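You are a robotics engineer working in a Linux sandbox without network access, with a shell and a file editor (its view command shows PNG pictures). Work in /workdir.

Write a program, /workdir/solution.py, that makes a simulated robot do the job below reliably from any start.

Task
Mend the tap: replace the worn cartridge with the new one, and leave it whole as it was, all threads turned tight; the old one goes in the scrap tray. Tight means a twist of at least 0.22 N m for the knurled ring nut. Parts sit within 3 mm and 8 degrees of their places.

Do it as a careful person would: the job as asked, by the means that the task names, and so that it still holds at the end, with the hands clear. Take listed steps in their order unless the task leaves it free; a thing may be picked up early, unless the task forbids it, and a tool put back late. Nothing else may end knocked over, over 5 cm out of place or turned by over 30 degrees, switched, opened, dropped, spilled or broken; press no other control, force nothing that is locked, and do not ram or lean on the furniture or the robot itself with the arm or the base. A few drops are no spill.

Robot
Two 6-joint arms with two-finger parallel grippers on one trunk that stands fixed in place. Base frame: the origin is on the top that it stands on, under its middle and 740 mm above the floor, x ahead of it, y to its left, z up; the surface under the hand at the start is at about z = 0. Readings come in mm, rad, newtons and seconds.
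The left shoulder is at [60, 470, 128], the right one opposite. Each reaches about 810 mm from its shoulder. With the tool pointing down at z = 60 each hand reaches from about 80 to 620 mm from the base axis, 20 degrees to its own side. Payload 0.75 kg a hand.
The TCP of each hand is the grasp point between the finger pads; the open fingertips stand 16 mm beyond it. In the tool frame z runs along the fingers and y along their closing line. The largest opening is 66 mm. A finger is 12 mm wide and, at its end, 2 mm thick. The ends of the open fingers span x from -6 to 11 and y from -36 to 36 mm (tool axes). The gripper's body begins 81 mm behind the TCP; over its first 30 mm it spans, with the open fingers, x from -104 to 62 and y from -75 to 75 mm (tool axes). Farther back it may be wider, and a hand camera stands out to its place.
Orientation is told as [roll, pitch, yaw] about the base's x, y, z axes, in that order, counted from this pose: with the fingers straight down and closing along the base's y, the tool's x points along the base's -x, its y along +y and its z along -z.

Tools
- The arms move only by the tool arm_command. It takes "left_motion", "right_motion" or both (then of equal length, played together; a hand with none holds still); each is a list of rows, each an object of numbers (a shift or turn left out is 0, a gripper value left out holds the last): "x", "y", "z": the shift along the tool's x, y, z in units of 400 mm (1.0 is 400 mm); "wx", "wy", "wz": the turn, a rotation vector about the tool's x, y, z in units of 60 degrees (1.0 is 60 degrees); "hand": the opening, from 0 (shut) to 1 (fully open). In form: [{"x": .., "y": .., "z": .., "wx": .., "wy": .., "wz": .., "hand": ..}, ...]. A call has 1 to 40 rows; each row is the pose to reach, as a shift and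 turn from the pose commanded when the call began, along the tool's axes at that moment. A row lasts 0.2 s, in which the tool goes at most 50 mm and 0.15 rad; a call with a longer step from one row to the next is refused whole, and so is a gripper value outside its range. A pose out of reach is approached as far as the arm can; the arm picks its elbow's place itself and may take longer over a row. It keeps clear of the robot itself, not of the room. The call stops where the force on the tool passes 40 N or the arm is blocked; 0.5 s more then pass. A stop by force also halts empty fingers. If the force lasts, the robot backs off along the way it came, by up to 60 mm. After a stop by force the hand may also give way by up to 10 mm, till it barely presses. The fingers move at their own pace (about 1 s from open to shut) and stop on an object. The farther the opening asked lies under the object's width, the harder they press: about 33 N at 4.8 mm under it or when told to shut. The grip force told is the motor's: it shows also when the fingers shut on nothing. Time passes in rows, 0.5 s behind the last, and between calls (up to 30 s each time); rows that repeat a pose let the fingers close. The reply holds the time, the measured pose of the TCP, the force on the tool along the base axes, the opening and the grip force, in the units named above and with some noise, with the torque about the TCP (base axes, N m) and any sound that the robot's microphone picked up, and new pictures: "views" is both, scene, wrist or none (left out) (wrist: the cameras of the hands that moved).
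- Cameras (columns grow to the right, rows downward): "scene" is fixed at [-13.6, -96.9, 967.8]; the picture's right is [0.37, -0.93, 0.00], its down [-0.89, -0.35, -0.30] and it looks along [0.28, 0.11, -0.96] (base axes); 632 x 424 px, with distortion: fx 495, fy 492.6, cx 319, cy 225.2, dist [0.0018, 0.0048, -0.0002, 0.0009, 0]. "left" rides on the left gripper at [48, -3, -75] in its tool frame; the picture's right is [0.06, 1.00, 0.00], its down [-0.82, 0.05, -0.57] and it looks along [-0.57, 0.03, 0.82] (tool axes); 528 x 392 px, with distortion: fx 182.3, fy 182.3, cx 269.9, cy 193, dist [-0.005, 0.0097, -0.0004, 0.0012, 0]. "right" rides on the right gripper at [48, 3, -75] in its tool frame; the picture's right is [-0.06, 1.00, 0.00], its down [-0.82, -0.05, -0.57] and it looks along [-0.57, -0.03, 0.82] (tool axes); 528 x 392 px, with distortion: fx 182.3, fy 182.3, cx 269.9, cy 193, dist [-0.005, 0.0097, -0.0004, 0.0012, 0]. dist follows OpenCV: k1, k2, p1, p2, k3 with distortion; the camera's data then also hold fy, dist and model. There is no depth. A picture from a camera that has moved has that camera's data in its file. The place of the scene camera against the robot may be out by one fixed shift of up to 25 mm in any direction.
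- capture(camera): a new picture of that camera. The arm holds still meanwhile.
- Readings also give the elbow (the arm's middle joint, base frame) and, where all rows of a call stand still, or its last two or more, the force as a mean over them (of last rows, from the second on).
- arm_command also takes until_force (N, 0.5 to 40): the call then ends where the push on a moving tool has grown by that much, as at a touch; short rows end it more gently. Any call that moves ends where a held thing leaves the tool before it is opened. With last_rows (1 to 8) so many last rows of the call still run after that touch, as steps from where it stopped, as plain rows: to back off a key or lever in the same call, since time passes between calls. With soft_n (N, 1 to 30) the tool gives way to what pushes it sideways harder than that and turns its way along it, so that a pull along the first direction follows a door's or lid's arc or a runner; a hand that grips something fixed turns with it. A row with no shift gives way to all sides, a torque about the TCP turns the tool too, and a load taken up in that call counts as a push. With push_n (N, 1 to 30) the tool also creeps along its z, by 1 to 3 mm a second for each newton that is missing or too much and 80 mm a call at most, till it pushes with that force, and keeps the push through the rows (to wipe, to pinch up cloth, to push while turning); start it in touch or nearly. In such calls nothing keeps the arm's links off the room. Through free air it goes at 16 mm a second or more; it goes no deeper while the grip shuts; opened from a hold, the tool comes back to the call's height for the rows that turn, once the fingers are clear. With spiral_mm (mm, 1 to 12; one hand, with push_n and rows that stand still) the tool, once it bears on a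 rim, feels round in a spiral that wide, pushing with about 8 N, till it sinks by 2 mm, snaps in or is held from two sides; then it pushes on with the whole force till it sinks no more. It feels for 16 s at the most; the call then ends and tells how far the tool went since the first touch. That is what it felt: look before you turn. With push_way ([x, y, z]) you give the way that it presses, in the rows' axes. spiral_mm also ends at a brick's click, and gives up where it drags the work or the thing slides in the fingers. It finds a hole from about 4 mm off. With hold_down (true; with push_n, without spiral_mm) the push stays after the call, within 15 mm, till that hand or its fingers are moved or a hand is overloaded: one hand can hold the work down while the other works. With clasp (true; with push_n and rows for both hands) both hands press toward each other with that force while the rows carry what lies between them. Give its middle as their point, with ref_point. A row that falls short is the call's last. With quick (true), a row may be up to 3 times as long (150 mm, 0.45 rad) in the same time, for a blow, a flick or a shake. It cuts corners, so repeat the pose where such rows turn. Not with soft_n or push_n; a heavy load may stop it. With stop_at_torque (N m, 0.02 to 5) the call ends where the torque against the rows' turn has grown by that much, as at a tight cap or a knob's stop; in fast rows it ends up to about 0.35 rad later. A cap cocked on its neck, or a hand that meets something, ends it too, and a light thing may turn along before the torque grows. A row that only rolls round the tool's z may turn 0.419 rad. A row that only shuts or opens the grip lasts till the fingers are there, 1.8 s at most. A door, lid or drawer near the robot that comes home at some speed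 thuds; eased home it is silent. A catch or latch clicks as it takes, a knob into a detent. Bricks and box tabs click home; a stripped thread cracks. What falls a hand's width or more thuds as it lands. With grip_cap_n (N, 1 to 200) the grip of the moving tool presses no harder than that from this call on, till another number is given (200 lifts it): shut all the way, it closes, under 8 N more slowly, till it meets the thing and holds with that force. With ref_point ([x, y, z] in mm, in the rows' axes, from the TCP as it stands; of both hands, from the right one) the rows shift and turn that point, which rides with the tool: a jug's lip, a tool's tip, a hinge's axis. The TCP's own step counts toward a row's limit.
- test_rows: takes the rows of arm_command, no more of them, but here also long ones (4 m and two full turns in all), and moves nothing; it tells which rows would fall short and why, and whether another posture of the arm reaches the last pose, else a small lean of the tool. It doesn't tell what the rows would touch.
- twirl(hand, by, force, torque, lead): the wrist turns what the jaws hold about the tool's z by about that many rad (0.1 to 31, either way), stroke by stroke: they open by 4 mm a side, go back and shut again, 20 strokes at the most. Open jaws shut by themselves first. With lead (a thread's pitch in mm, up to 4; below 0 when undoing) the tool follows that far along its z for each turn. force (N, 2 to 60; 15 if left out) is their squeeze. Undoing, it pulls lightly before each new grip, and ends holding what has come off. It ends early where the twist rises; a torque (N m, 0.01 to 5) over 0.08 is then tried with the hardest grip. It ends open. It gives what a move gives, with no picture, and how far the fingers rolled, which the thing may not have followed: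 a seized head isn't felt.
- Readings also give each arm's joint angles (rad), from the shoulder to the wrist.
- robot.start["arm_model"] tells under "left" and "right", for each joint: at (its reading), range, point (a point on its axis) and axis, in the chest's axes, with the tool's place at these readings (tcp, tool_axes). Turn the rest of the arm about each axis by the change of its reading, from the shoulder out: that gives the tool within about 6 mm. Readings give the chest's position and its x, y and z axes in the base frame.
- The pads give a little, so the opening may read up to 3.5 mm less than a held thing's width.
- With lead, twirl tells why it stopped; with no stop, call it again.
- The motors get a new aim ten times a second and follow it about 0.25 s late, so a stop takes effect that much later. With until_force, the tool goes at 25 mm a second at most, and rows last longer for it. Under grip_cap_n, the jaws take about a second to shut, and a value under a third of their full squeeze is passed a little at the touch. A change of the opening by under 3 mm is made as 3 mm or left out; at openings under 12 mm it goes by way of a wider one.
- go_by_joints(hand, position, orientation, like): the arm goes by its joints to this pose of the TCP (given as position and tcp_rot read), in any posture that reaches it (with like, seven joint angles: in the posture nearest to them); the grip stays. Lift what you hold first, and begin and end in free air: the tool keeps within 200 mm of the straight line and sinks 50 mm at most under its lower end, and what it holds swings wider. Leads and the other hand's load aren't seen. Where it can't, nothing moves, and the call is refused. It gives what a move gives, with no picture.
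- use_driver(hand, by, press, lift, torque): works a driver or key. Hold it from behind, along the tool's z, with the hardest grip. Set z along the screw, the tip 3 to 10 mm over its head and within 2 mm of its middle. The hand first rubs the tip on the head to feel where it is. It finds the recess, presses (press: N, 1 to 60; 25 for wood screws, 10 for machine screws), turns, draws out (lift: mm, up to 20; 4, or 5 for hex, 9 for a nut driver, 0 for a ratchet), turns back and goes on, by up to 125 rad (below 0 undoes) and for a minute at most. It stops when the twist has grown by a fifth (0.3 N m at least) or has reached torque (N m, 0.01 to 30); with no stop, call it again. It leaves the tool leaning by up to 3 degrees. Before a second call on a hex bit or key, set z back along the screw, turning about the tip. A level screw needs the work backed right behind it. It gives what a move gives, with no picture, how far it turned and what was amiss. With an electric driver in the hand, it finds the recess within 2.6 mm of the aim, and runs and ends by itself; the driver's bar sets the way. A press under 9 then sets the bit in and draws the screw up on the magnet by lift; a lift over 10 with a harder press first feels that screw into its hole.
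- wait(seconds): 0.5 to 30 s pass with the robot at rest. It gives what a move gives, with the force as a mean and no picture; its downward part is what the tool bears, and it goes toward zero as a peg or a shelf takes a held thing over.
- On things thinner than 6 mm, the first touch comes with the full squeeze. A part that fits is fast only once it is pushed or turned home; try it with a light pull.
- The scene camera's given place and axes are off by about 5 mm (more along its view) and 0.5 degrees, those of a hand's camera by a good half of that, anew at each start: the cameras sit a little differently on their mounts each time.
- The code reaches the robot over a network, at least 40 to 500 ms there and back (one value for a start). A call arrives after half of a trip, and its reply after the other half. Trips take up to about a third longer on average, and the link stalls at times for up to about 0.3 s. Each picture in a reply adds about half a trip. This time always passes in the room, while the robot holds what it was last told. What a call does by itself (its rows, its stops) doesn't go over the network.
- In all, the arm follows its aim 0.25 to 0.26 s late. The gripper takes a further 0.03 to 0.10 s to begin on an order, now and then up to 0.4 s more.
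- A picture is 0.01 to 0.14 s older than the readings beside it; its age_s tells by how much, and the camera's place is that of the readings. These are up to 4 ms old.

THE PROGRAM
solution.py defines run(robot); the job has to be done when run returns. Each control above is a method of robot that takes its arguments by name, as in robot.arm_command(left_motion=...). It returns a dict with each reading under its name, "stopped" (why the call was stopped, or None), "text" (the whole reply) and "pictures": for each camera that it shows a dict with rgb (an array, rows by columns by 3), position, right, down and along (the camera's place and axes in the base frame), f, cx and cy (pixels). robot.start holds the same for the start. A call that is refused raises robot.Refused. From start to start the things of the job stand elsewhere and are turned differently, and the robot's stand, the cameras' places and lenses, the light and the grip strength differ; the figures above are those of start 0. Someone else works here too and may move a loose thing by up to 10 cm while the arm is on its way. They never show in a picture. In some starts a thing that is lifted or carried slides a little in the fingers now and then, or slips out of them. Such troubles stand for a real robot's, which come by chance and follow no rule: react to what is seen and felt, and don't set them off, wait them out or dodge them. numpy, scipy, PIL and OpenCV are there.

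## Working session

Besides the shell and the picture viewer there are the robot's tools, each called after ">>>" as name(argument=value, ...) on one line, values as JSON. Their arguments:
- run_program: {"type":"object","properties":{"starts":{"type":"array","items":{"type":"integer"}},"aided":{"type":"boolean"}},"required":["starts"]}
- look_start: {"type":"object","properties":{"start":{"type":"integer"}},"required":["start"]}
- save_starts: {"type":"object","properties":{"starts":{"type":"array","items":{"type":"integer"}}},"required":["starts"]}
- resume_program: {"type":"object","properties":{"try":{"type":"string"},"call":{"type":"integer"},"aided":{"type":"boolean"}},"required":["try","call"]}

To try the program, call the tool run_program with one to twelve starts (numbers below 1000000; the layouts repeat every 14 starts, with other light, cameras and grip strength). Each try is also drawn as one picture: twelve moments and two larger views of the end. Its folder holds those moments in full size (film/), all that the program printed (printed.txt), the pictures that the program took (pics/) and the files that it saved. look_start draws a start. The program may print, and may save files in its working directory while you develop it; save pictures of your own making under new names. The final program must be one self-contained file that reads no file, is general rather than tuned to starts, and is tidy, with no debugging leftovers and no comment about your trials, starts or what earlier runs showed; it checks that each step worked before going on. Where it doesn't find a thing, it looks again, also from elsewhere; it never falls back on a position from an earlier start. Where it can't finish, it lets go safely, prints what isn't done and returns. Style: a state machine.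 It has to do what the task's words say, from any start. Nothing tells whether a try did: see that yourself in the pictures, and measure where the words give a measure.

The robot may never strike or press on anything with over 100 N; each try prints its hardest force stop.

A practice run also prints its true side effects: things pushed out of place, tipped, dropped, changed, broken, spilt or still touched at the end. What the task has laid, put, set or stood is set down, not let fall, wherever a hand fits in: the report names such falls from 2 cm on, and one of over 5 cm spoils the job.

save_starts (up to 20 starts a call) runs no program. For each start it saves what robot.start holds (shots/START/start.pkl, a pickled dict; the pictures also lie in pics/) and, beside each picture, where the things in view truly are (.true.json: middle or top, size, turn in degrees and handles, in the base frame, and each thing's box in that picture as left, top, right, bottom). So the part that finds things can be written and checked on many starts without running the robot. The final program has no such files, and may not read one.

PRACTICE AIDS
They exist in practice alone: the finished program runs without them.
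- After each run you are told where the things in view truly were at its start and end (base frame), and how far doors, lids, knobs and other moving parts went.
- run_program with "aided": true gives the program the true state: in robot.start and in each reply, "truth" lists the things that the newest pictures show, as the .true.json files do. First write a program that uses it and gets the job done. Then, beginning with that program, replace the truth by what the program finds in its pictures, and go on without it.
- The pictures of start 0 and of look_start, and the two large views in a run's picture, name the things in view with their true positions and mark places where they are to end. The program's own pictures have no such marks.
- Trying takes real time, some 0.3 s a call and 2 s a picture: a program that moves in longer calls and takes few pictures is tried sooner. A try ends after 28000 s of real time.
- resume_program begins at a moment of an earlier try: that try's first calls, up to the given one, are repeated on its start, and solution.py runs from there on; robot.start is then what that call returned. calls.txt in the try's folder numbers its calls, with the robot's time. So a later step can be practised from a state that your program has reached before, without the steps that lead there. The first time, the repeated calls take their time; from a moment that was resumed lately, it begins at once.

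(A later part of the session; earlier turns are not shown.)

```bash
cd /workdir && cat src/e_arm.py
```

```text
# ---------------------------------------------------------------- the arms

JOINTS = [0, 1, 3, 4, 5, 6]
PLAY = np.array([3.0, 11.0, 7.0, 3.0, 3.0, 3.0]) * 1e-3
STIFFNESS = 2.6e5  # N mm a radian, of the shoulder and the elbow
ROLL_RANGE = 2.85


class Trouble(Exception):
    """A step did not work."""


class Miss(Trouble):
    """The fingers did not find a part as it was seen."""


class Chain:
    """The kinematics of one arm."""

    def __init__(self, start, side):
        model = start["arm_model"][side]
        chest = pose(start["chest position"], np.array(start["chest axes"]).T)
        u, _, vt = np.linalg.svd(np.array(model["tool_axes"]).T)
        self.rest = chest @ pose(model["tcp"], u @ vt)
        self.at = np.array(model["at"], float)[JOINTS]
        self.limits = np.array(model["range"], float)[JOINTS]
        self.points = carry(chest, np.array(model["point"])[JOINTS])
        self.axes = np.array(model["axis"])[JOINTS] @ chest[:3, :3].T
        self.axes /= np.linalg.norm(self.axes, axis=1)[:, None]
        self.shoulder, elbow, wrist = self.points[[1, 2, 4]]
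        self.span = norm(elbow - self.shoulder) + norm(wrist - elbow)
        self.hand_length = norm(self.rest[:3, 3] - wrist)

    def forward(self, joints):
        """The tool's pose and the Jacobian."""
        frame, points, axes = np.eye(4), [], []
        for point, axis, angle in zip(self.points, self.axes, joints - self.at):
            points.append(carry(frame, point))
            axes.append(frame[:3, :3] @ axis)
            rotation = turn(axis * angle)
            frame = frame @ pose(point - rotation @ point, rotation)
        tool, axes = frame @ self.rest, np.array(axes)
        return tool, np.vstack([np.cross(axes, tool[:3, 3] - np.array(points)).T, axes.T])

    def solve(self, goal):
        """The joint angles for a pose with the fingers pointing more or less down; None if there are none."""
        joints = self.at.copy()
        joints[0] += wrap(self.bearing(goal) - self.bearing(self.rest)) * self.axes[0, 2]
        for _ in range(30):
            tool, jacobian = self.forward(joints)
            twist = turn_of(tool[:3, :3].T @ goal[:3, :3])[2]
            if abs(twist) > 0.5:
                joints[5] += twist * (jacobian[3:, 5] @ tool[:3, 2])
                continue
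            change = np.linalg.lstsq(jacobian, gap_between(tool, goal), rcond=None)[0]
            joints += change / max(1, np.abs(change).max() / 0.3)
            if np.abs(change).max() < 1e-5:
                joints[5] = wrap(joints[5])
                return joints
        return None

    def bearing(self, tool):
        return heading(tool[:3, 3] - self.shoulder)

    def roll_of(self, tool):
        return wrap(yaw_of_hand(tool) - self.bearing(tool))

    def distance(self, points):
        return np.linalg.norm((points - self.shoulder)[..., :2], axis=-1)

    def ceiling(self, points):
        """The greatest height of the TCP over points with the fingers down and the elbow still bent."""
        rise = np.sqrt(np.maximum((self.span - 12) ** 2 - self.distance(points) ** 2, 0))
        return self.shoulder[2] + rise - self.hand_length

    def reaches(self, points, height):
        return (self.distance(points) > 140) & (self.ceiling(points) > height)

    def allows(self, tool):
        """Whether the arm can stand at a pose with the wrist bent and no joint near the end of its range.  With the
        forearm turned, small moves swing the wrist's joints widely."""
        joints = self.solve(tool)
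        if joints is None or joints[4] < 0.5:
            return False
        spare = np.minimum(joints - self.limits[:, 0], self.limits[:, 1] - joints)
        return bool(np.all(spare > 0.15 + 0.25 * abs(joints[3]) * (np.arange(6) > 2)))

    def path(self, start, goal, pace):
        """Poses along a straight move that turns the way round that the wrist allows."""
        shift, roll = goal[:3, 3] - start[:3, 3], self.roll_of(goal) - self.roll_of(start)

        def spin(t):
            return wrap(self.bearing(pose(start[:3, 3] + t * shift)) - self.bearing(start)) + t * roll

        lean = turn_of(turn(-spin(1) * UP) @ goal[:3, :3] @ start[:3, :3].T)
        rate = np.abs(np.diff([spin(t) for t in np.linspace(0, 1, 21)])).max() * 20 + norm(lean)
        count = int(np.ceil(max(norm(shift) / pace, rate / 0.125, 0.01)))
        return [pose(start[:3, 3] + t * shift, turn(spin(t) * UP) @ turn(t * lean) @ start[:3, :3])
                for t in np.cumsum([0, 0.5] + [1] * (count - 1) + [0.5]) / count]


class Link:
    """The robot's controls and its newest readings."""

    def __init__(self, robot):
        self.robot = robot
        self.readings = dict(robot.start)
        self.snapped = False

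    def call(self, control, **arguments):
        reply = getattr(self.robot, control)(**arguments)
        self.readings.update(reply)
        self.snapped |= any(line.startswith("heard") and "snap" in line for line in reply.get("text", "").splitlines())
        return reply


class Arm:
    """One arm.  Its poses are true ones, as far as its errors have been measured."""

    def __init__(self, link, side):
        self.link, self.side = link, side
        self.chain = Chain(link.robot.start, side)
        self.offsets, self.camera_tilt, self.slack = np.zeros(6), np.zeros(2), np.zeros(6)
        self.part, self.grasp, self.width = None, None, 0.0
        picture = Picture(link.robot.start["pictures"][side])
        self.stated_mount = inverse(self.reading) @ picture.place
        self.mount = fit_mount(picture, self.stated_mount, self.gap)

    def value(self, name):
        return np.array(self.link.readings[f"{self.side}_{name}"], float)

    @property
    def joints(self):
        return self.value("joint angles")[JOINTS]

    @property
    def gap(self):
        return float(self.value("finger_gap"))

    @property
    def reading(self):
        rotation = Rotation.from_euler("xyz", self.value("tcp_rot")).as_matrix() @ FINGERS_DOWN
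        return pose(self.value("position"), rotation)

    @property
    def tool(self):
        return self.reading @ self.error(self.joints, self.offsets)

    @property
    def load(self):
        """The pose of the part in the hand."""
        return self.tool @ self.grasp

    def error(self, joints, offsets):
        """The tool's true pose in the frame that is read."""
        return inverse(self.chain.forward(joints)[0]) @ self.chain.forward(joints + offsets)[0]

    def camera(self, tilt):
        """The camera's pose on the hand."""
        return nudge(np.r_[0, 0, 0, tilt, 0]) @ (self.stated_mount if self.mount is None else self.mount)

    def send(self, shifts, opening=None, **options):
        """Plays rows given as shifts and turns along the tool's axes; tells whether a stop that was asked for came."""
        rows = [dict(zip(("x", "y", "z", "wx", "wy", "wz"), map(float, np.r_[x[:3] / 400, x[3:] / (60 * DEG)])))
                for x in np.asarray(shifts, float)]
        if opening is not None:
            rows[0]["hand"] = float(np.clip(opening / OPEN, 0, 1))
        stopped = self.link.call("arm_command", **{f"{self.side}_motion": rows}, **options)["stopped"]
        if stopped:
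            self.slack = np.zeros(6)
        if self.part and (self.gap < self.width - 7 or "left the tool" in (stopped or "")):
            raise Trouble(f"the {self.part.name} slipped in the fingers")
        if stopped and ("limit" in stopped or not {"until_force", "stop_at_torque", "push_n"} & set(options)):
            raise Trouble(f"the {self.side} arm {stopped}")
        return bool(stopped)

    def follow(self, path):
        """Moves along a list of poses from the present one, leading each joint by the play that friction gives it."""
        joints, slack = self.joints, self.slack
        jacobian = self.chain.forward(joints)[1]
        aims = [moved(path[0], jacobian @ slack)]
        for before, frame in zip(path, path[1:]):
            change = np.linalg.lstsq(jacobian, gap_between(before, frame), rcond=None)[0]
            joints, slack = joints + change, np.clip(slack + 2 * change, -PLAY, PLAY)
            jacobian = self.chain.forward(joints)[1]
            stride = gap_between(aims[-1], moved(frame, jacobian @ slack))
            count = int(max(norm(stride[:3]) / 49, norm(stride[3:]) / 0.147)) + 1
            aims += [moved(aims[-1], stride * (k + 1) / count) for k in range(count)]
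        while len(aims) > 1:
            shifts = [gap_between(np.eye(4), inverse(aims[0]) @ aim) for aim in aims[1:19]]
            self.send(shifts)
            aims = aims[len(shifts):]
        self.slack = slack
        if apart(self.reading, path[-1]) > 40:
            raise Trouble(f"the {self.side} arm fell short of its goal")

    def go(self, *goals, pace=40.0):
        """Moves in straight lines through some poses."""
        path = [self.reading]
        for goal in goals:
            joints = self.chain.solve(goal)
            error = self.error(self.joints if joints is None else joints, self.offsets)
            path += self.chain.path(path[-1], goal @ inverse(error), pace)[1:]
        self.follow(path)

    def step(self, change, pace=10.0, **options):
        """Makes a small shift and turn, allowing for the play of the joints."""
        before, jacobian = self.reading, self.chain.forward(self.joints)[1]
        wanted = np.linalg.solve(self.chain.forward(self.joints + self.offsets)[1], change)
        asked = wanted + np.clip(np.abs(wanted) / 1.5e-3, 0, 1) * (np.sign(wanted) * PLAY - self.slack)
        x = (jacobian @ asked).reshape(2, 3) @ before[:3, :3]
        count = int(np.clip(np.ceil(max(norm(x[0]) / pace, norm(x[1]) / 0.1)), 1, 40))
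        if self.send([x.ravel() * (k + 1) / count for k in range(count)], **options):
            return True
        done = np.linalg.solve(jacobian, gap_between(before, self.reading))
        self.slack = np.clip(self.slack + asked - done, -PLAY, PLAY)
        return False

    def settle(self, goal, side=1.3, height=2.0, lean=1.0, tries=5):
        """Steps to a pose till the TCP is within so many mm of it, and the lean within so many degrees.  What is
        nearly right is left alone, as the joints stick and jump in small moves.  It eases off what it bears on."""
        for _ in range(tries):
            miss = gap_between(self.tool, goal)
            if miss[2] < 0 and self.value("contact_force")[2] > 16:
                self.shift(UP)
                return
            errors = np.array([norm(miss[:2]), abs(miss[2]), norm(miss[3:5]) / DEG, abs(miss[5]) / DEG])
            errors /= side, height, lean, 1.5
            if errors.max() < 1:
                return
            self.step(miss * np.repeat(errors > [0, 0.7, 0.8, 0.7], [2, 1, 2, 1]))

    def shift(self, way, pace=10.0, **options):
        return self.step(np.r_[way, 0, 0, 0], pace, **options)

    def roll(self, angle, pace=0.4, **options):
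        """Turns about the tool's z: a positive angle is clockwise from above."""
        count = int(np.clip(np.ceil(abs(angle) / pace), 1, 40))
        angle = np.clip(angle, -count * pace, count * pace)
        return self.send([(0, 0, 0, 0, 0, angle * (k + 1) / count) for k in range(count)], **options)

    def press(self, force, way, depth):
        """Pushes along a way till a force is felt, something snaps or the hand has sunk by depth; then eases off.
        The soft joints are wound up just as that force bends them, which keeps the hand from straying sideways."""
        start, bend = self.reading, self.chain.forward(self.joints)[1][:3].T @ way / STIFFNESS
        wound, sunk = max(-self.value("contact_force") @ way - 5, 0), 0.0
        aim = start @ self.error(self.joints, wound * bend)
        for count in range(16):
            felt = -self.value("contact_force") @ way
            before, sunk = sunk, (self.reading - start)[:3, 3] @ way
            over = felt > force or sunk > depth or self.link.snapped or count == 15
            wound = 0 if over else wound + np.clip(force + 2 - felt, 3, 7) * (sunk - before < 2.5)
            goal = pose(sunk * way) @ start @ self.error(self.joints, wound * bend)
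            change, aim = gap_between(np.eye(4), inverse(aim) @ goal), goal
            self.send([change * share for share in (0.3, 0.65, 1, 1)])
            if over:
                return

    def open(self, gap=OPEN):
        self.part = None
        self.send([np.zeros(6)], gap)

    def close_on(self, part, frame):
        """Grips a part that is at a known pose."""
        width = part.width_in(inverse(self.tool) @ frame)
        self.send([np.zeros(6)], 0)
        if not -5 < self.gap - width < 1.5:
            raise Miss(f"the fingers did not close on the {part.name}")
        self.part, self.grasp, self.width = part, inverse(self.tool) @ frame, self.gap
        self.grasp[1, 3] -= carry(self.grasp, part.middle)[1]

    def look(self, screens=()):
        """A view through the hand's camera, taken at rest.  It shows anew how the part sits in the fingers."""
        self.send([np.zeros(6)], views="wrist")
        picture = Picture(self.link.readings["pictures"][self.side])
        if self.mount is None and self.gap > OPEN - 2:
            self.mount = fit_mount(picture, self.stated_mount, self.gap)
        view = View(picture, self.tool @ self.camera(self.camera_tilt), self.tool, self.gap)
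        view.arm, view.joints, view.reading, view.screens = self, self.joints, self.reading, list(screens)
        if self.part:
            fit = find_held(view, self.part, self.grasp)
            if fit.score > 0.35:
                self.grasp = inverse(view.tool) @ fit.pose
            view.screens.append((self.part, self.load))
        return view


def calibrate(arms, tap, sightings):
    """Fits the arms' joint offsets and camera tilts, and the tap's place, to (view, fit) sightings of the tap."""

    def tap_at(x):
        return upright(tap[:3, 3] * [1, 1, 0] + np.r_[x[0], x[1], 0], heading(tap[:3, 0]) + x[2] * DEG)

    def misses(x):
        errors = dict(zip(arms, x[3:].reshape(-1, 8) * DEG))
        out = [x[3:] / np.tile([1, 1, 1, 2.5, 1.5, 3, 0.5, 0.5], len(arms))]
        for view, fit in sightings:
            arm = view.arm
            seen = view.reading @ arm.error(view.joints, errors[arm][:6]) @ arm.camera(errors[arm][6:]) @ fit.frame
            miss = gap_between(seen @ pose(120 * UP), tap_at(x) @ pose(120 * UP))
            out.append(miss / np.repeat([1.0, 0.25 * DEG], 3) / max(1, norm(fit.frame[:3, 3]) / 280) ** 2)
        return np.concatenate(out)

    x = least_squares(misses, np.zeros(3 + 8 * len(arms)), loss="soft_l1", f_scale=2.0).x
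    for arm, errors in zip(arms, x[3:].reshape(-1, 8) * DEG):
        arm.offsets, arm.camera_tilt = errors[:6], errors[6:]
    return tap_at(x)
```

```bash
cd /workdir && cat src/d_sight.py
```

```text
# ---------------------------------------------------------------- seeing things

def peaks(scores, count, spacing):
    """The cells with the highest scores in an array, no two of them closer than so many cells."""
    scores, tops = scores.copy(), []
    for _ in range(count):
        tops.append(np.unravel_index(scores.argmax(), scores.shape))
        scores[tuple(slice(max(k - spacing, 0), k + spacing + 1) for k in tops[-1])] = 0
    return tops


class View:
    """A picture taken from a known place.  screens are the (shape, pose) of things that may hide others."""

    def __init__(self, picture, place, tool=None, gap=OPEN):
        self.picture, self.place, self.tool, self.gap = picture, place, tool, gap
        self.screens, self.silhouettes = [], False

    def without(self, *shapes):
        """The same view, in which these shapes are not taken to hide anything."""
        view = copy.copy(self)
        view.screens = [screen for screen in self.screens if screen[0] not in shapes]
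        return view

    def in_white(self, colour):
        """The same view, in which what has a colour is white, and only silhouettes count as edges."""
        view = copy.copy(self)
        view.picture, view.silhouettes = copy.copy(self.picture), True
        view.picture.trace(np.dstack([40 * likeness(self.picture.tones, colour)] * 3))
        return view

    def beyond_screens(self):
        """The same view, in which the edges of the known things are not heeded."""
        view = copy.copy(self)
        view.picture = copy.copy(self.picture)
        view.picture.heed = np.ones(self.picture.rgb.shape[:2], np.float32)
        for shape, frame in self.screens:
            edges = self.edges(alone(shape), frame)
            ends = [self.pixels(carry(frame, edges.points + way * edges.tangents)) for way in (-3, 3)]
            cv2.polylines(view.picture.heed, list(np.int32(np.round(np.stack(ends, 1)))), False, 0, 4)
        return view

    def pixels(self, points):
        return self.picture.project(carry(inverse(self.place), points))

    def shows(self, points, screens=()):
        """Which points are in the picture with nothing known in front of them."""
        flat = np.reshape(points, (-1, 3))
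        pixels = self.pixels(flat)
        out = self.picture.holds(pixels) & ((flat - self.place[:3, 3]) @ self.place[:3, 2] > 10)
        if self.tool is not None:
            out &= ~behind_fingers(self.picture, inverse(self.tool) @ self.place, self.gap, pixels)
        for shape, frame in self.screens + list(screens):
            back = inverse(frame)
            out &= ~hidden(carry(back, flat), carry(back, self.place[:3, 3]), shape.solids)
        return out.reshape(np.shape(points)[:-1])

    def colour(self, points, *colours):
        tones = sample(self.picture.tones, self.pixels(points))
        return np.max([likeness(tones, colour) for colour in colours], 0)

    def share(self, points, *colours):
        """The share of the visible points, along the last axis, that have such a colour; less if few are visible."""
        visible = self.shows(points)
        return (self.colour(points, *colours) * visible).sum(-1) / np.maximum(visible.sum(-1), 0.6 * visible.shape[-1])

    def looks_like(self, part, points):
        """How well points match a part's colour, 0 to 1.  Glare may bleach brass, so there it counts half."""
        own = self.share(points, part.colour)
        return (own + self.share(points, BRASS, GLARE)) / 2 if part.colour is BRASS else own

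    def edges(self, pieces, frame):
        """The visible edges of a thing made of (shape, pose in the thing), each labelled with its piece's number."""
        placed, found = [(shape, frame @ at) for shape, at in pieces], []
        for number, (shape, at) in enumerate(pieces):
            eye = carry(inverse(frame @ at), self.place[:3, 3])
            edges = (shape.silhouette if self.silhouettes else shape.outline)(eye, (frame @ at)[2, :3])
            found.append(Edges(carry(at, edges.points), edges.tangents @ at[:3, :3].T, edges.change, number))
        edges = sum(found[1:], found[0])
        return edges[self.shows(carry(frame, edges.points), placed)]

    def fit(self, pieces, guess, pivot, spread, reaches=(3, 2, 1.5)):
        return fit_in([self], pieces, guess, pivot, spread, reaches)

    def merits(self, pieces, guess, frames, half, thinning=1):
        """How well a thing's edges match at each of many poses near the guess."""
        edges = self.edges(pieces, guess)[::thinning]
        if len(edges) < 8:
            return np.zeros(len(frames))
        return merits(self.picture, edges, inverse(self.place) @ np.asarray(frames), half)

    def best_of(self, pieces, guess, frames, half=1.0):
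        values = self.merits(pieces, guess, frames, half)
        return frames[values.argmax()] if values.any() else guess


def views_of(part, views):
    """The views in which a part is fitted.  Speckles make edges everywhere, so then the silhouette is fitted too."""
    views = [view.without(part) for view in views]
    return views + [view.in_white(part.colour) for view in views if part.speckled]


def fit_in(views, pieces, guess, pivot, spread, reaches=(3, 2, 1.5)):
    """Fits a thing that may be off its guessed pose by spread: mm along and degrees about the pivot's axes.  It is
    the fit in the first view; each further one has its say, but may be a little out of place."""

    def laid_over(number, view):
        before, after = inverse(view.place) @ pivot, inverse(pivot) @ guess

        def frame_of(x):
            slip = x[4 + 2 * number:6 + 2 * number] * (number > 0)
            return pose(np.r_[slip, 0]) @ before @ nudge(x[:6]) @ after

        return Fit(view.picture, frame_of, lambda frame: view.edges(pieces, view.place @ frame))

    fits = [laid_over(*each) for each in enumerate(views)]
    fit_edges(fits, np.r_[np.array(spread) * np.repeat([1, DEG], 3), [0.7, 0.7] * (len(views) - 1)], reaches)
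    fits[0].pose, fits[0].score = views[0].place @ fits[0].frame, np.mean([fit.support() for fit in fits])
    return fits[0]


def hunt(views, part, guesses, shifts, spread, count):
    """The fits of a part from so many promising starts: some guessed poses, each tried with many shifts."""
    hopes, starts = [], []
    for guess in guesses:
        frames = shifted(guess, shifts)
        values = sum(view.merits(alone(part), guess, frames, 1.5, 2) for view in views)
        hopes += [(values[k], frames[k]) for k in np.argsort(-values)[:3 * count]]
    for _, frame in sorted(hopes, key=lambda hope: -hope[0])[:20 * count]:
        if len(starts) < count and all(apart(frame, start) > 3.5 for start in starts):
            starts.append(frame)
    fits = [fit_in(views, alone(part), start, upright(carry(start, part.middle)), spread) for start in starts]
    return [weigh(views, part, fit) for fit in fits]


def weigh(views, part, fit):
    """Lowers the score of a fit where the part's colour is lacking."""
    face, core = carry(fit.pose, part.face), carry(fit.pose, part.core)
    shares = [max(view.looks_like(part, face), view.looks_like(part, core)) for view in views]
    fit.score *= min(1, 0.1 + 1.4 * np.mean(shares))
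    return fit


def best(fits):
    return max(fits, key=lambda fit: fit.score, default=None)


def alone(shape):
    return [(shape, np.eye(4))]


CELL = 3.0
TABLE_CELLS = grid(np.arange(-60, 700, CELL), np.arange(-600, 600, CELL), [0.0]).reshape(254, 400, 3)


def box_template(length, width, yaw, band):
    """Two kernels that average over a band just inside, and just outside, a rectangle's border."""
    offsets = steps(np.hypot(length, width) / 2 + band + CELL, CELL)
    x, y, _ = (grid(offsets, offsets, [0.0]) @ turn(yaw * UP)).T.reshape(3, len(offsets), -1)
    beyond = np.maximum(np.abs(x) - length / 2, np.abs(y) - width / 2)
    bands = (beyond < -1) & (beyond > -band), (beyond > 1) & (beyond < band)
    return [np.float32(cells / cells.sum()) for cells in bands]


def find_boxes(view, length, width, z, colour, count):
    """The likeliest places of a coloured rectangle on the table, as (score, pose)."""
    points = TABLE_CELLS + z * UP
    visible = view.shows(points)
    inside, outside = (np.float32(np.where(visible, view.colour(points, each), 0.3)) for each in (colour, TABLE))
    yaws = np.arange(0, np.pi, 5 * DEG)
    scores = np.array([cv2.filter2D(inside, -1, inner) * cv2.filter2D(outside, -1, outer)
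                       for inner, outer in (box_template(length, width, yaw, 11) for yaw in yaws)])
    score, yaw = scores.max(0), yaws[scores.argmax(0)]
    return [(float(score[cell]), upright(TABLE_CELLS[cell], yaw[cell])) for cell in peaks(score, count, 15)]


def find_leaflet(view):
    """Points along the lower edge of the leaflet, from which it leans back."""
    light = view.shows(TABLE_CELLS) & (view.colour(TABLE_CELLS, PAPER) > 0.5)
    labels, _ = ndimage.label(ndimage.binary_closing(ndimage.binary_opening(light, iterations=2), iterations=5))
    sizes = np.r_[0, np.bincount(labels.ravel())[1:]]
    if sizes.max() * CELL ** 2 < 100 ** 2:
        return []
    hull = cv2.convexHull(cv2.findNonZero(np.uint8(labels == sizes.argmax())))
    sheet = cv2.fillConvexPoly(np.zeros(light.shape, np.uint8), hull, 1)
    edge = TABLE_CELLS[sheet.argmax(0), np.arange(sheet.shape[1])][sheet.any(0)]
    return edge[np.linspace(0, len(edge) - 1, 24).astype(int)]


def cells_near(point, reach):
    return np.linalg.norm((TABLE_CELLS - point)[..., :2], axis=-1) < reach


def likely_places(view, part, cells):
    """The places, among some cells of the table, where something of the part's size and colour stands out."""
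    cells = cells.copy()
    cells[cells] = view.colour(TABLE_CELLS[cells][:, None] + part.face[::3], TABLE, RED).mean(-1) < 0.8
    feet, scores = TABLE_CELLS[cells][:, None], np.zeros(cells.shape)
    slopes = np.hypot(*np.gradient(view.picture.smooth.mean(-1))) * view.picture.heed
    rims = feet + 0.8 * part.around * [1, 1, 0] + part.around * UP
    busy = (sample(cv2.GaussianBlur(np.tanh(slopes / 6), (0, 0), 3), view.pixels(rims)) * view.shows(rims)).mean(-1)
    free = view.share(feet + part.around, TABLE, RED)
    scores[cells] = view.looks_like(part, feet + part.face) * np.minimum(busy / 0.4, 1) * (0.3 + 0.7 * free)
    scores = ndimage.gaussian_filter(scores, 1)
    return [TABLE_CELLS[cell] for cell in peaks(scores, 4, 6) if scores[cell] > 0.1]


def changed_places(before, after, cells, near):
    """The places, among some cells of the table, where something has turned up between two views of one camera.
    The nearer to a point, the likelier."""
    points = TABLE_CELLS + 16 * UP
    old, new = (sample(view.picture.tones, after.pixels(points)) for view in (before, after))
    change = np.clip((np.abs(new - old) / [0.06, 0.15, 0.35]).max(-1) - 0.6, 0, 1) * (1 - likeness(new, TABLE))
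    scores = ndimage.gaussian_filter(change * before.shows(points) * after.shows(points), 4) * cells
    scores *= (scores > 0.1) * np.exp(-np.linalg.norm((TABLE_CELLS - near)[..., :2], axis=-1) / 150)
    return [TABLE_CELLS[cell] for cell in peaks(scores, 2, 20) if scores[cell] > 0.01]


def fit_about(views, part, guesses, wobble):
    """The fit of a part that lies about at one of some poses, from which it may be tilted by some degrees.  The
    less it rests squarely on the table, the less it is believed."""
    for shifts, count in ((grid(steps(10, 2), steps(10, 2), [0.0, 7.0][:1 + (wobble > 1)]), 3),
                          (grid(steps(4, 1), steps(4, 1), steps(6, 3)), 8)):
        fits = hunt(views, part, guesses, shifts, [3, 3, 2, wobble, wobble, 5], count)
        for fit in fits:
            fit.score *= 1 - 0.02 * wobble - 0.03 * np.clip(abs(carry(fit.pose, part.shell)[:, 2].min()) - 4, 0, 6)
        guesses = [best(fits).pose]
    return best(fits)


def find_part(views, part, cells, tumbled):
    """The best fit of a part on some cells of the table, upright unless it has tumbled; None if there is none."""
    places = likely_places(views[0].without(part).beyond_screens(), part, cells)
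    views = [view.beyond_screens() for view in views_of(part, views)]
    ways = part.rests(tumbled)
    return best(fit_about(views, part, pose(place) @ rests, wobble) for place in places for rests, wobble in ways)


def find_again(view, part, frame):
    """The fit of a part near the pose at which it was last seen."""
    views = [each.beyond_screens() for each in views_of(part, [view])]
    return fit_about(views, part, [frame], 0.7 if lean_of(frame) < 5 * DEG else 3)


def find_held(view, part, guess):
    """The fit of the part between the fingers, which may have slid and swung from its guessed pose in the tool."""
    views, spread, middle = views_of(part, [view]), [3, 0.7, 3, 0.7, 5, 5], carry(guess, part.middle)

    def swung(angle):
        return view.tool @ pose(middle, turn((0, angle, 0))) @ pose(-middle) @ guess

    fit = fit_in(views, alone(part), view.tool @ guess, view.tool, spread)
    for angles, play in ((steps(18, 3), 10), (steps(177, 6), 24)):
        shifts = grid(steps(play, 1.5), [0], steps(play, 1.5)) @ view.tool[:3, :3].T
        other = best(hunt(views, part, [swung(angle * DEG) for angle in angles], shifts, spread, 6))
        fit = other if other.score > fit.score + 0.002 * play else fit
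        if fit.score > 0.5:
            break
    return fit


def fit_hanging(views, part, seat):
    """The fit of a part that has fallen on the tap and hangs there tilted or, if it has a handle, turned."""
    if part.has_handle:
        play, turns = 2.5, steps(180, 6)[:, None] * UP
    else:
        play, turns = 15, [tilt * along(way) for tilt in range(0, 181, 12)
                           for way in np.linspace(0, 2 * np.pi, int(30 * np.sin(tilt * DEG)) + 1, endpoint=False)]
    guesses = [seat @ pose(part.middle, turn(each * DEG)) @ pose(-part.middle) for each in turns]
    shifts = grid(steps(play, 3), steps(play, 3), np.arange(0, 33, 4.0))
    return best(hunt(views, part, guesses, shifts, [3, 3, 3, 5, 5, 5], 25))


def fit_seated(views, part, seat):
    """The fit of a part that is straight on the tap, at its seat or over it."""
    guess = views[0].best_of(alone(part), seat, shifted(seat, np.arange(-2, 22, 1.0)[:, None] * UP))
    return weigh(views, part, fit_in(views, alone(part), guess, guess, [0.4, 0.4, 3, 0.5, 0.5, 8]))


def find_on_tap(views, part, seat):
    """The fit of the tap's topmost part, with how far it rises over its seat and whether it is crooked; None if it
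    isn't there.  It takes more than one view to tell how a crooked part hangs."""
    several, views = len(views) > 1, views_of(part, views)
    fit, crooked = fit_seated(views, part, seat), False
    if several:
        other = fit_hanging(views, part, seat)
        off = inverse(seat) @ other.pose
        askew = off[2, 2] < np.cos(7 * DEG) or norm(off[:2, 3]) > 5 or part.has_handle and off[0, 0] < np.cos(10 * DEG)
        if other.score > fit.score + 0.12:
            fit, crooked = other, askew
    fit.rise, fit.crooked = float(carry(inverse(seat), fit.pose[:3, 3])[2]), crooked
    return fit


def find_tray(*views):
    """The pose of the red tray in the view that shows it best; None if none does."""
    score, frame = max((find_boxes(view, 130, 110, 26, RED, 1)[0] for view in views), key=lambda box: box[0])
    return frame if score > 0.25 else None


def tap_pieces(stack):
    """The tap with the parts that are on it, for fitting.  Piece 0 is the plate."""
    return [(PLATE, np.eye(4)), (BODY, np.eye(4))] + [(part, upright(part.seat * UP)) for part in stack]


def fit_tap(view, stack, tap):
    """The fit of the tap in a hand camera's picture, near a pose; None if it isn't clearly there."""
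    view, pieces = view.without(PLATE, BODY, *stack), tap_pieces(stack)
    fit = view.fit(pieces, tap, view.tool, [1, 1, 1, 0.25, 0.25, 0.6])
    if fit.share(0) < 0.85:
        guess = view.best_of(pieces, tap, shifted(tap, grid(steps(14, 2), steps(14, 2), steps(12, 4))), 1.5)
        fit = best([fit, view.fit(pieces, guess, view.tool, [3, 3, 3, 1, 1, 1.5], (5, 3, 2, 1.5))])
    return fit if fit.share(0) > 0.6 and fit.count(0) > 20 else None


def fit_tap_afresh(view, stack):
    """The fit of the tap in a hand camera's picture, wherever it stands; None if it isn't clearly there."""
    pieces = tap_pieces(stack)
    for _, box in find_boxes(view, 120, 100, 8, SLATE, 3):
        fits = []
        for quarter in range(4):
            guess = box @ upright((0, 0, 0), quarter * np.pi / 2)
            guess = view.fit(pieces[:1], guess, guess, [8, 8, 15, 2, 2, 6], (8, 5, 3, 2)).pose
            leans = [guess @ nudge(np.r_[0, 0, 0, lean, 0]) for lean in grid(steps(7, 0.5), steps(7, 0.5)) * DEG]
            guess = view.best_of(pieces[2:], guess, leans)
            fits.append(view.fit(pieces, guess, guess, [4, 4, 8, 2, 2, 2], (4, 3, 2, 1.5)))
        fit = max(fits, key=lambda each: each.good.sum() * each.share())
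        if fit.share(0) > 0.7 and fit.count(0) > 45 and fit.share(len(pieces) - 1) > 0.5:
            return fit
    return None
```

```bash
cd /workdir && cat src/c_shapes.py && cat tail.py && cat th.py harv2.py
```

```text
# ---------------------------------------------------------------- the tap and its parts

def spots(radius, z, count):
    return ring(radius, z, count).points


class Shape:
    """A thing's edges, and the upright cylinders that fill it.  Its origin is the foot of its axis."""

    def __init__(self, edges, solids):
        self.edges, self.solids = edges, np.array(solids, float)

    def outline(self, eye, up):
        """The edges to look for, given the eye and the way up in the shape's own axes."""
        return self.edges

    def silhouette(self, eye, up):
        """The edges that have the thing on one side only, as if it were white."""
        edges = self.outline(eye, up)
        aside = np.cross(edges.tangents, edges.points - eye)
        aside *= 4 / (np.linalg.norm(aside, axis=1)[:, None] + 1e-9)
        left, right = (hidden(2 * (edges.points + way * aside) - eye, eye, self.solids) for way in (-1, 1))
        return Edges(edges.points, edges.tangents, np.where(right[:, None], 1, -1) * np.array(BRIGHTER))[left != right]


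def wall_line(solid, angle):
    _, _, radius, bottom, top = solid
    foot = radius * along(angle)
    return line(foot + bottom * UP, foot + top * UP, int((top - bottom) / 3), span=(0.15, 0.85))


class Part(Shape):
    """A loose part.  face are points of its upper side that show its colour, around are points just beside it.
    On the tap its foot is guided from the height entry down to its seat.  Over its foot, the TCP is at the height
    grip when it is held, and the fingertips at ledge when they press it home."""

    def __init__(self, name, shape, colour, face, around, entry, seat, grip, ledge, flank=None):
        super().__init__(shape.edges, shape.solids)
        self.flank = flank
        self.name, self.colour, self.face, self.around = name, colour, face, around
        self.entry, self.seat, self.grip, self.ledge = entry, seat, grip, ledge
        self.radius, self.height = self.solids[0, 2], self.solids[:, 4].max()
        self.middle = self.solids[0, 4] / 2 * UP
        self.has_handle, self.squat = bool(self.solids[:, 0].any()), bool(self.height < 2 * self.radius)
        self.speckled = colour is BROWN
        self.core = np.concatenate([spots(0.7 * self.radius, share * self.solids[0, 4], 8) for share in (0.25, 0.75)])
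        self.shell = np.concatenate([spots(radius, z, 16 if radius > 10 else 4) + (x, y, 0)
                                     for x, y, radius, *ends in self.solids for z in ends])

    def outline(self, eye, up):
        """The sides of a matt part stand out from the background.  Chrome mirrors the table, so of a part that is
        on its side only the flank shows: the quarter of its wall that mirrors the room, and the handle's edge."""
        if self.flank is None:
            return sum((wall_line(solid, heading(eye) + side * np.arccos(solid[2] / norm(eye[:2])))
                        for solid in self.solids if norm(eye[:2]) > 1.3 * solid[2] for side in (-1, 1)), self.edges)
        if abs(up[2]) > 0.5:
            return self.edges
        middle, points = heading(along(heading(eye)) + along(heading(up))), self.flank.points
        on_handle = points[:, 0] > self.radius + 1
        lit = np.where(on_handle, points[:, 1] * up[1] > 0, points @ along(middle) > 0.7 * self.radius)
        return sum((wall_line(self.solids[0], middle + side * 48 * DEG) for side in (-1, 1)), self.flank[lit])

    def width_in(self, grasp):
        """The part's width between the fingers, for its pose in the tool."""
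        if self.has_handle and inverse(grasp)[0, 3] > 40:
            return float(np.abs(grasp[1, 1:3]) @ (17.5, 6.5))
        return self.height if abs(grasp[1, 2]) > 0.7 else 2 * self.radius

    def resting(self, rotation):
        """The pose in which the part, turned like this, rests on the table with its middle over the origin."""
        x, y, _ = rotation @ self.middle
        return pose((-x, -y, -(self.shell @ rotation[2]).min()), rotation)

    def rests(self, tumbled):
        """The ways in which the part may lie on the table, each as its poses and by how many degrees it may be
        tilted from them.  One that has tumbled may be on its head or its side, or propped up by something."""

        def round_about(*tilts, step=6, droop=0.0):
            alike = not self.has_handle and tilts[0] % 180 == 0
            yaws = [0.0] if alike else np.arange(0, 360, step) * DEG
            rests = [self.resting(turn((0, droop * DEG, 0)) @ turn((tilt * DEG, 0, 0))) for tilt in tilts]
            return [upright((0, 0, 0), yaw) @ rest for rest in rests for yaw in yaws]

        standing, inverted = round_about(0), round_about(180)
        if not tumbled:
            return [(standing, 0.7)]
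        if self.has_handle:
            sides = [(round_about(tilt, step=4, droop=8), 2) for tilt in (90, -90)]
            propped = [(round_about(*(tilt + steps(50, 25)), step=8), 6) for tilt in (0, 180)]
            return [(standing, 0.7), (inverted, 0.7)] + sides + propped
        propped = round_about(12, 30, 50, 70, 110, 130, 150, 168, step=18)
        return [(standing, 0.7), (round_about(90), 2), (propped, 6)] + [(inverted, 0.7)] * self.squat


class Plate(Shape):
    """The tap's foot plate with its two tabs.  The spout, which points along x, is among its solids."""

    def __init__(self):
        pieces = [line(np.r_[side * np.array(a), z], np.r_[side * np.array(b), z], count, GREENER, span=span)
                  for a, b, z, count, span in (((-60, 50), (60, 50), 8, 30, (0.04, 0.96)),
                                               ((60, 50), (60, 14), 8, 10, (0.08, 0.95)),
                                               ((60, -14), (60, -50), 8, 10, (0.05, 0.92)),
                                               ((63, 12), (82, 12), 4, 4, (0.1, 0.85)),
                                               ((82, 12), (82, -12), 4, 6, (0.15, 0.85)),
                                               ((82, -12), (63, -12), 4, 4, (0.15, 0.9)))
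                  for side in (-1, 1)]
        spout = [(x, 0, 13, 45, 78) for x in range(30, 110, 10)] + [(110, 0, 14, 35, 72)]
        super().__init__(sum(pieces[1:], pieces[0]), [(0, 0, 31, 9, 13)] + spout)

    def outline(self, eye, up):
        """Where a side of the plate faces the eye, its lower edge borders on the table."""
        edges = self.edges[:]
        edges.points = edges.points.copy()
        edges.points[((eye - edges.points) * np.cross(UP, edges.tangents)).sum(1) > 0, 2] = 0.3
        return edges


def bar_edges(*corners):
    """The two long edges of a bar's face, and its end."""
    return line(*corners[:2], 20) + line(*corners[1:3], 6, span=(0.2, 0.8)) + line(*corners[2:], 20)


PLATE = Plate()
BODY = Shape(ring(27.65, 78) + ring(20.6, 96.5), [(0, 0, 28, 8, 78), (0, 0, 20.6, 78, 96.5)])
NECK_TOP = 96.5
CARTRIDGE = Shape(ring(17.0, 32.4) + ring(11.2, 41.9, 32) + ring(4.85, 61, 16) + ring(17.2, 0.3, 36),
                  [(0, 0, 17.5, 0, 32.4), (0, 0, 11.2, 32.4, 41.9), (0, 0, 5, 41.9, 61)])


def tap_parts():
    """The worn and the new cartridge, the ring nut, the shroud and the lever."""
    cartridge = dict(shape=CARTRIDGE, face=np.r_[spots(14, 32, 10), spots(8, 42, 6)], around=spots(27, 24, 16),
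                     entry=NECK_TOP, seat=78, grip=37, ledge=42)
    nut = Shape(ring(24.2, 28) + ring(12.5, 28, 24) + ring(24.75, 0) + ring(21, 0), [(0, 0, 25, 0, 28)])
    shroud = Shape(ring(27.9, 42) + ring(12.8, 42, 24) + ring(26.2, 0), [(0, 0, 28.5, 0, 42)])
    lever = Shape(ring(17.95, 25) + ring(20.95, 21.8) + ring(20.9, 0) + ring(5.5, 0, 16) +
                  bar_edges((24, 9.1, 17), (84.5, 8.4, 22), (84.5, -8.4, 22), (24, -9.1, 17)),
                  [(0, 0, 21, 0, 22), (0, 0, 18, 22, 25)] + [(x, 0, 8.5, 16, 22.5) for x in range(28, 80, 8)])
    lever_flank = ring(20.9, 0, 60) + ring(21, 16, 60) + ring(20.7, 22.7, 60)
    for y in (-8.7, 8.7):
        lever_flank += bar_edges((21, y, 16), (84, y, 16), (84, y, 23), (21, y, 23))
    return (Part("worn cartridge", colour=BROWN, **cartridge),
            Part("new cartridge", colour=BLUE, **cartridge),
            Part("ring nut", nut, BRASS, spots(18.5, 28, 16), spots(33, 22, 16),
                 entry=NECK_TOP, seat=86, grip=19, ledge=28),
            Part("shroud", shroud, CHROME, np.r_[spots(17, 42, 8), spots(23, 42, 12)], spots(35, 42, 16),
                 entry=114, seat=78, grip=28, ledge=42, flank=ring(27.9, 42, 80) + ring(28.2, 0, 80)),
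            Part("lever", lever, CHROME, np.r_[spots(6, 25, 5), spots(14, 25, 11)], spots(27, 22, 16),
                 entry=140, seat=124, grip=19, ledge=25, flank=lever_flank))


# ==== dev tail
import pickle as _pk, time as _tm, traceback as _tb, sys as _sys
np.set_printoptions(precision=1, suppress=True, linewidth=220)
_LOG=[];_N=[0];_TRUTH={};_DBG=open('debug.txt','w')
def dbg(*a): _print(*a,file=_DBG,flush=True)
_print=print
def print(*a,**k):
    if str(a[0]).startswith('Setback') and _sys.exc_info()[0] and not issubclass(_sys.exc_info()[0],Trouble):
        _print('Error',[f.name for f in _tb.extract_tb(_sys.exc_info()[2])][1:],repr(_sys.exc_info()[1])[:200]);dbg(_tb.format_exc())
    if 'Traceback' in str(a[0]) or 'Error' in str(a[0]) or 'Trouble' in str(a[0]) or 'cpu' in str(a[0]) or str(a[0])[:1].isalpha() and len(str(a[0]))<300: _print(*a,**k)
    if 'file' not in k: dbg('=====',*a)
class _Proxy:
    def __init__(s,r): s.r=r;s.start=r.start;s.Refused=r.Refused;_LOG.append(('start',None,r.start))
    def __getattr__(s,name):
        def f(**k):
            _N[0]+=1
            try: rep=getattr(s.r,name)(**k)
            except s.r.Refused as e:
                dbg(_N[0],'REFUSED',e);_LOG.append((name,k,str(e)));raise
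            _LOG.append((name,k,rep))
            for t in rep.get('truth') or []:
                if 'centre' in t:_TRUTH[t['name']]=t
            fr=_sys._getframe(2);who=[]
            while fr and fr.f_code.co_name!='run': who.append(fr.f_code.co_name);fr=fr.f_back
            who='<'.join(w for w in who if w not in('send','follow'))
            if name=='arm_command':
                h='left' if 'left_motion' in k else 'right';row=k[h+'_motion'][-1];arm=[a for a in _JOB[0].arms if a.side==h][0]
                p=np.array(rep[h+'_position']);old=arm.link.readings;arm.link.readings={**old,**rep};T=arm.tool;ld=''
                tap=_JOB[0].bench.tap
                if tap is not None and norm(T[:2,3]-tap[:2,3])<25:
                    X=inverse(tap)@(T@arm.grasp if arm.part else T);ld=f"{'part' if arm.part else 'tcp'}@tap {X[:3,3]} {X[:2,2]/DEG}"
                arm.link.readings=old
                extra=[l for l in rep['text'].split('\n') if not l.startswith(('left','right','chest','t:'))]
                dbg(_N[0],rep['t'],who,h[0],len(k[h+'_motion']),np.array([row['x'],row['y'],row['z']])*400,round(row['wz']*60),{a:b for a,b in k.items() if 'motion' not in a and a not in('views','push_way')} or '','|',T[:3,3],round(yaw_of_hand(T)/DEG),ld,'F',np.array(rep[h+'_contact_force']),'Tz',rep[h+'_wrist_torque'][2],'gap',rep[h+'_finger_gap'],(rep['stopped'] or '').replace('the force on the tool changed by as much as was asked','FORCE')[:150],' '.join(extra)[:300])
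            else: dbg(_N[0],name,k,who)
            if 0: dbg('      truth',[(t['name'][:9],t['centre'],t['yaw'],t['tilt']) for t in rep['truth'] if 'centre' in t and 'leaf' not in t['name'] and 'tray' not in t['name']])
            return rep
        return f
_JOB=[None];_SNAP=None
def _patch(job): pass
def _true(p):
    t=p and next((t for k,t in _TRUTH.items() if p[0].split()[0 if 'cart' in p[0] else -1] in k),None);return ('TRUE',t['centre'],t['tilt']) if t else ''
def _wrap_fit(obj,name):
    old=getattr(obj,name) if obj else globals()[name]
    def f(*a,**k):
        r=old(*a,**k);view=[x for x in a if isinstance(x,(View,list))][0];nv=len(view) if isinstance(view,list) else 1;view=view[0] if isinstance(view,list) else view;part=[x.name for x in a if isinstance(x,Part)]
        if r is None: dbg('      ',name,part,'None');return r
        rel=inverse(view.tool)@r.pose if name=='find_held' else r.pose
        dbg('      ',name,part,rel[:3,3],'axis',(rel[:3,2]*100).round(),f'{nv}v','yaw',round(heading(rel[:3,0])/DEG,1),'share',[round(r.share(l),2) for l in sorted(set(r.edges.label))],len(r.edges),'rise',round(getattr(r,'rise',0),2),'score',round(float(getattr(r,'score',0)),2),_true(part))
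        _FITS.append((_N[0],name,r.edges.points,r.frame,r.good));return r
    setattr(obj,name,f) if obj else globals().__setitem__(name,f)
_FITS=[]
for _o,_n in((None,'find_held'),(None,'find_part'),(None,'find_again'),(None,'fit_tap_afresh'),(None,'fit_tap'),(None,'find_on_tap')):_wrap_fit(_o,_n)
_cp=changed_places
def changed_places(*a):
    r=_cp(*a);dbg('       find_changed',r);return r
def run(robot):
    t0=_tm.process_time()
    try:
        proxy=_Proxy(robot)
        if _SNAP:
            class U(_pk.Unpickler):
                def persistent_load(s,k): return proxy if k=='robot' else globals()[k]
            job,state,_N[0]=U(open(f'/workdir/snaps/{_SNAP}.pkl','rb')).load();_JOB[0]=job
            for old,new in zip(job.bench.parts,tap_parts()): old.__dict__.update(new.__dict__)
            fresh=Job(type('R',(),dict(start=job.link.first))) if hasattr(job.link,'first') else None
            if fresh:
                for a,b in [(job,fresh),(job.bench,fresh.bench),(job.link,fresh.link)]+list(zip(job.arms,fresh.arms)):
                    for k,v in b.__dict__.items(): a.__dict__.setdefault(k,v)
            for x,y,r,top in job.bench.fixtures:
                if r==12 and top==40: job.bench.open&=(TABLE_CELLS[...,0]<x-10)|(np.abs(TABLE_CELLS[...,1]-y)>12)
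            job.survey=getattr(job,state)
            _patch(job)
        else: _JOB[0]=Job(proxy);_JOB[0].link.first=robot.start;_patch(_JOB[0])
        _JOB[0].run()
    except Exception:
        print('Error',_JOB[0] and _JOB[0].part and _JOB[0].part.name,[f.name for f in _tb.extract_tb(_sys.exc_info()[2])][2:],_tb.format_exc().split('\n')[-2]);dbg(_tb.format_exc())
    finally:
        _pk.dump((_LOG,_FITS),open('log.pkl','wb'));print('cpu',round(_tm.process_time()-t0))
"th.py [worn]: find_held on the harvested views; the guess is the harvested one, set right where it was upside down"
from ld import *
import sys,time
parts={p.name:p for p in tap_parts()}
def items(fn='find_held'):
    for f in sorted(glob.glob('data/h_*.pkl')):
        for e in pickle.load(open(f,'rb')):
            if e['fn']!=fn: continue
            v=View(Picture(e['pic']),e['place'],e['tool'],e['gap']);v.screens=[(parts.get(n) or G[n],fr) for n,fr in e['screens']]
            yield e,v,parts[e['part']]
if __name__=='__main__':
  for e,v,p in items():
    if 'worn' not in p.name: continue
    g=e['guess'];views=views_of(p,[v]);spread=[3,0.7,3,0.7,5,5]
    f0=fit_in(views,alone(p),v.tool@g,v.tool,spread);r=inverse(v.tool)@f0.pose;o=inverse(v.tool)@e['pose']
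    print(e['run'][9:],e['call'],'gap',e['gap'],'guess',g[:3,3],(g[:3,2]*100).round(),'| first',r[:3,3],(r[:3,2]*100).round(),round(f0.score,2),[round(fit_in([w],alone(p),f0.pose,v.tool,[.1]*6).score,2) for w in views],'| was',o[:3,3],(o[:3,2]*100).round(),round(e['score'],2),'true z in tool',round(v.tool[2,3]-e['truth'][0][2]+31,1),e['truth'][1])
"harv2.py RUN..: replays runs, keeps find_held / find_again calls with the truth -> data/h_RUN.pkl"
import sys,os,pickle,io,contextlib
from replay import *
for run in sys.argv[1:]:
    d='/workdir/runs/'+run;code=open(d+'/solution.py').read();G={'__name__':'x'}
    os.chdir('/tmp');exec(compile(code,'sol','exec'),G);r=Fake(d);out=[]
    def wrap(name):
        old=G[name]
        def f(view,part,guess,*a,**k):
            res=old(view,part,guess,*a,**k);job=G['_JOB'][0]
            key=lambda s: getattr(s,'name',None) or next(k for k,v in G.items() if v is s)
            pic=job.link.readings['pictures'][view.arm.side]
            t=G['_true']([part.name])
            out.append(dict(fn=name,call=G['_N'][0],run=run,pic=pic,place=view.place,tool=view.tool,gap=view.gap,width=view.arm.width,screens=[(key(s),f) for s,f in view.screens],
                part=part.name,guess=guess,pose=res.pose,score=res.score,truth=t and (t[1],t[2]),tap=job.bench.tap))
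            return res
        G[name]=f
    for n in('find_again','find_held'): wrap(n)
    G['open']=lambda *a,**k: open(*a,**k) if 'snaps' in a[0] else io.BytesIO()
    with contextlib.redirect_stdout(io.StringIO()):
        try: G['run'](r)
        except End: pass
    pickle.dump(out,open(f'/workdir/data/h_{run}.pkl','wb'));print(run,len(out),r.i,len(r.log),flush=True)
```

```bash
cd /workdir && cat chaos.py ch.sh snap.py st.sh fs.sh po.sh ld.py && ls runs | tail -40
```

```text
# dev: lets parts fall now and then during the real job.  SEED, DROPS = the deliveries at which it does; AWAY = share of drops in transit
def _patch(job):
    rng=np.random.default_rng([SEED,int(abs(job.link.readings['left_position'][0])*10)]);bench=job.bench;real=job.deliver;S=dict(n=-1,last=None,had=set())
    def deliver():
        p,arm=job.part,job.arm;dbg("   find_ deliver",(arm.grasp[:3,2]*100).round());key=(p.name.split()[0],bench.worn in job.done)
        if key in S['had'] or -arm.grasp[2,2]<0.97 or f'{key[0]}{int(key[1])}' not in DROPS.split() or arm is not job.main: return real()
        S['had'].add(key);away=rng.uniform()<globals().get('AWAY',0)
        for k in range(500):
            off=rng.uniform(*((25,130) if away else OFF))*along(rng.uniform(0,6.3));lean=rng.uniform(*LEAN)*DEG
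            tool=pose(off)@bench.mounting(arm,bench.top()+10,bench.hand_yaw)
            tool=moved(tool,np.r_[0,0,0,lean*along(rng.uniform(0,6.3))])
            low=rng.uniform(25,bench.top()+16) if away else bench.top()+rng.uniform(10,16)
            tool=pose((low-carry(tool@arm.grasp,p.shell)[:,2].min())*UP)@tool
            if bench.best_pose(arm,[tool],[0],np.r_[hand_points(),carry(arm.grasp,p.shell)],least=9) is not None and tool[0,3]>110 and bench.route(arm,tool) is not None: break
        job.travel(tool)
        arm.open(min(66,arm.width+8));arm.send([np.zeros(6)]*6);arm.send([np.zeros(6)],0);arm.part=p
        print(f'Dropped {p.name} off {norm(off):.0f} lean {lean/DEG:.0f} from {low:.0f}');return job.recover
    job.deliver=deliver
#!/bin/bash
# ch.sh SNAP "settings"
(echo "$2"; cat chaos.py) > p.py; ./build.sh "$1" p.py
"snap.py RUN CALL [STATE]: pickles the job of a run at the state that began after that call (numbers as in debug.txt)"
import sys,pickle,os
from replay import *
run,call=sys.argv[1],int(sys.argv[2]);want=sys.argv[3] if len(sys.argv)>3 else None
d='/workdir/runs/'+run;code=open(d+'/solution.py').read();G={'__name__':'x'}
os.chdir('/tmp');exec(compile(code,'sol','exec'),G);r=Fake(d);old=G['dbg']
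class P(pickle.Pickler):
    def persistent_id(s,o):
        if isinstance(o,G['_Proxy']): return 'robot'
        if isinstance(o,type) and G.get(o.__name__) is o: return o.__name__
        if isinstance(o,G['Shape']): return next((k for k,v in G.items() if v is o),None)
def hook(*a,**k):
    w=str(a[0]).split()
    if len(w)>2 and w[1]=='s' and G['_N'][0]>=call and want in(None,w[2]):
        [G['_JOB'][0].__dict__.pop(k,None) for k in('deliver','choose','survey')];name=f"{run}_{G['_N'][0]}";P(open(f'/workdir/snaps/{name}.pkl','wb')).dump((G['_JOB'][0],w[2],G['_N'][0]))
        print('snap',name,a[0]);os._exit(0)
G['print']=hook;sys.stdout.reconfigure(line_buffering=True)
G['run'](r)
#!/bin/bash
# st.sh RUN [from line pattern]: the states of a run in brief
grep "=====" runs/$1/debug.txt | grep -v " choose \| deliver " | sed -E 's/===== +//; s/ s  / /; s/ cartridge//; s/ring //' | tr '\n' ';' | cut -c${2:-1}-; echo
#!/bin/bash
./fd.sh "$1" "$2" ${3:-40} 135 | sed -E "s/\['[a-z ]*'\] //; s/find_//; s/'TRUE', //; s/\.0,/,/g; s/axis //; s/ +/ /g; s/\[ /[/g; s/\. / /g"
#!/bin/bash
# po.sh RUN STATE: calls of a state in brief
awk -v s="$2" '/=====/{on=($0~s)} on' runs/$1/debug.txt | grep "${3:-.}" | sed -E 's/stops so far.*//; s/<<genexpr>//; s/\| \[[^]]*\] -?[0-9]+ //; s/ +/ /g; s/\[ /[/g; s/share \[[^]]*\] //' | cut -c1-${4:-170}
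"load a snap offline with the current sources"
import pickle,numpy as np,glob
G={'__name__':'x'}
exec(compile(''.join(open(f).read() for f in sorted(glob.glob('/workdir/src/*.py'))),'sol','exec'),G)
globals().update({k:v for k,v in G.items() if not k.startswith('__')})
np.set_printoptions(precision=1,suppress=True,linewidth=200)
def load(name):
    class U(pickle.Unpickler):
        def persistent_load(s,k): return None if k=='robot' else G[k]
    job,state,n=U(open(f'/workdir/snaps/{name}.pkl','rb')).load()
    for old,new in zip(job.bench.parts,tap_parts()): old.__dict__.update(new.__dict__)
    return job
import os
def runjob(run): return load(sorted((f[:-4] for f in os.listdir('/workdir/snaps') if f.startswith(run+'_')),key=lambda n:int(n.split('_')[-1]))[0])
def runlog(run): return pickle.load(open(f'/workdir/runs/{run}/log.pkl','rb'))[0]
def logview(job,log,call):
    rep=log[call][2];job.link.readings.update(rep);side=list(rep['pictures'])[0];P=Picture(rep['pictures'][side])
    if side=='scene': v=View(P,pose(job.scene_shift)@P.place)
    else:
        arm=[a for a in job.arms if a.side==side][0];v=View(P,arm.tool@arm.camera(arm.camera_tilt),arm.tool,arm.gap)
    v.screens=job.bench.things();v.truth={t['name']:t for t in rep.get('truth') or [] if 'centre' in t};return v
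def draw(view,fit=None,S=240,label='',shape=None,frame=None):
    P=view.picture
    if fit is not None and shape is None: pts,good=carry(fit.pose,fit.edges.points),fit.good
    else: pts=carry(frame,view.without(shape).edges(alone(shape),frame).points);good=np.ones(len(pts),bool)
    px=view.pixels(pts)
    c=(px.min(0)+px.max(0))/2;k=S/((px.max(0)-px.min(0)).max()+24)
    M=np.array([[k,0,S/2-k*c[0]],[0,k,S/2-k*c[1]]]);b=cv2.warpAffine(np.array(P.rgb,np.uint8)[...,::-1].copy(),M,(S,S),flags=cv2.INTER_CUBIC)
    for p,g in zip(px@M[:,:2].T+M[:,2],good): cv2.circle(b,tuple(int(round(v)) for v in p),1,(0,255,255) if g else (255,0,255),-1)
    cv2.putText(b,label,(4,12),0,.4,(255,255,255));return b
def sheet(ims,n=5):
    while len(ims)%n: ims.append(ims[0]*0)
    cv2.imwrite('/workdir/v/a.png',np.vstack([np.hstack(ims[i:i+n]) for i in range(0,len(ims),n)]))
041_start6
042_start0
043_start0
044_start0
045_start118
045_start119
045_start120
045_start121
045_start122
045_start123
045_start124
045_start125
045_start126
045_start127
045_start128
045_start129
046_start130
046_start131
046_start132
046_start133
046_start134
046_start135
046_start136
046_start137
046_start138
046_start139
046_start140
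046_start141
047_start107
047_start121
047_start123
047_start126
047_start128
047_start133
047_start134
047_start135
047_start138
047_start139
047_start140
047_start141
```

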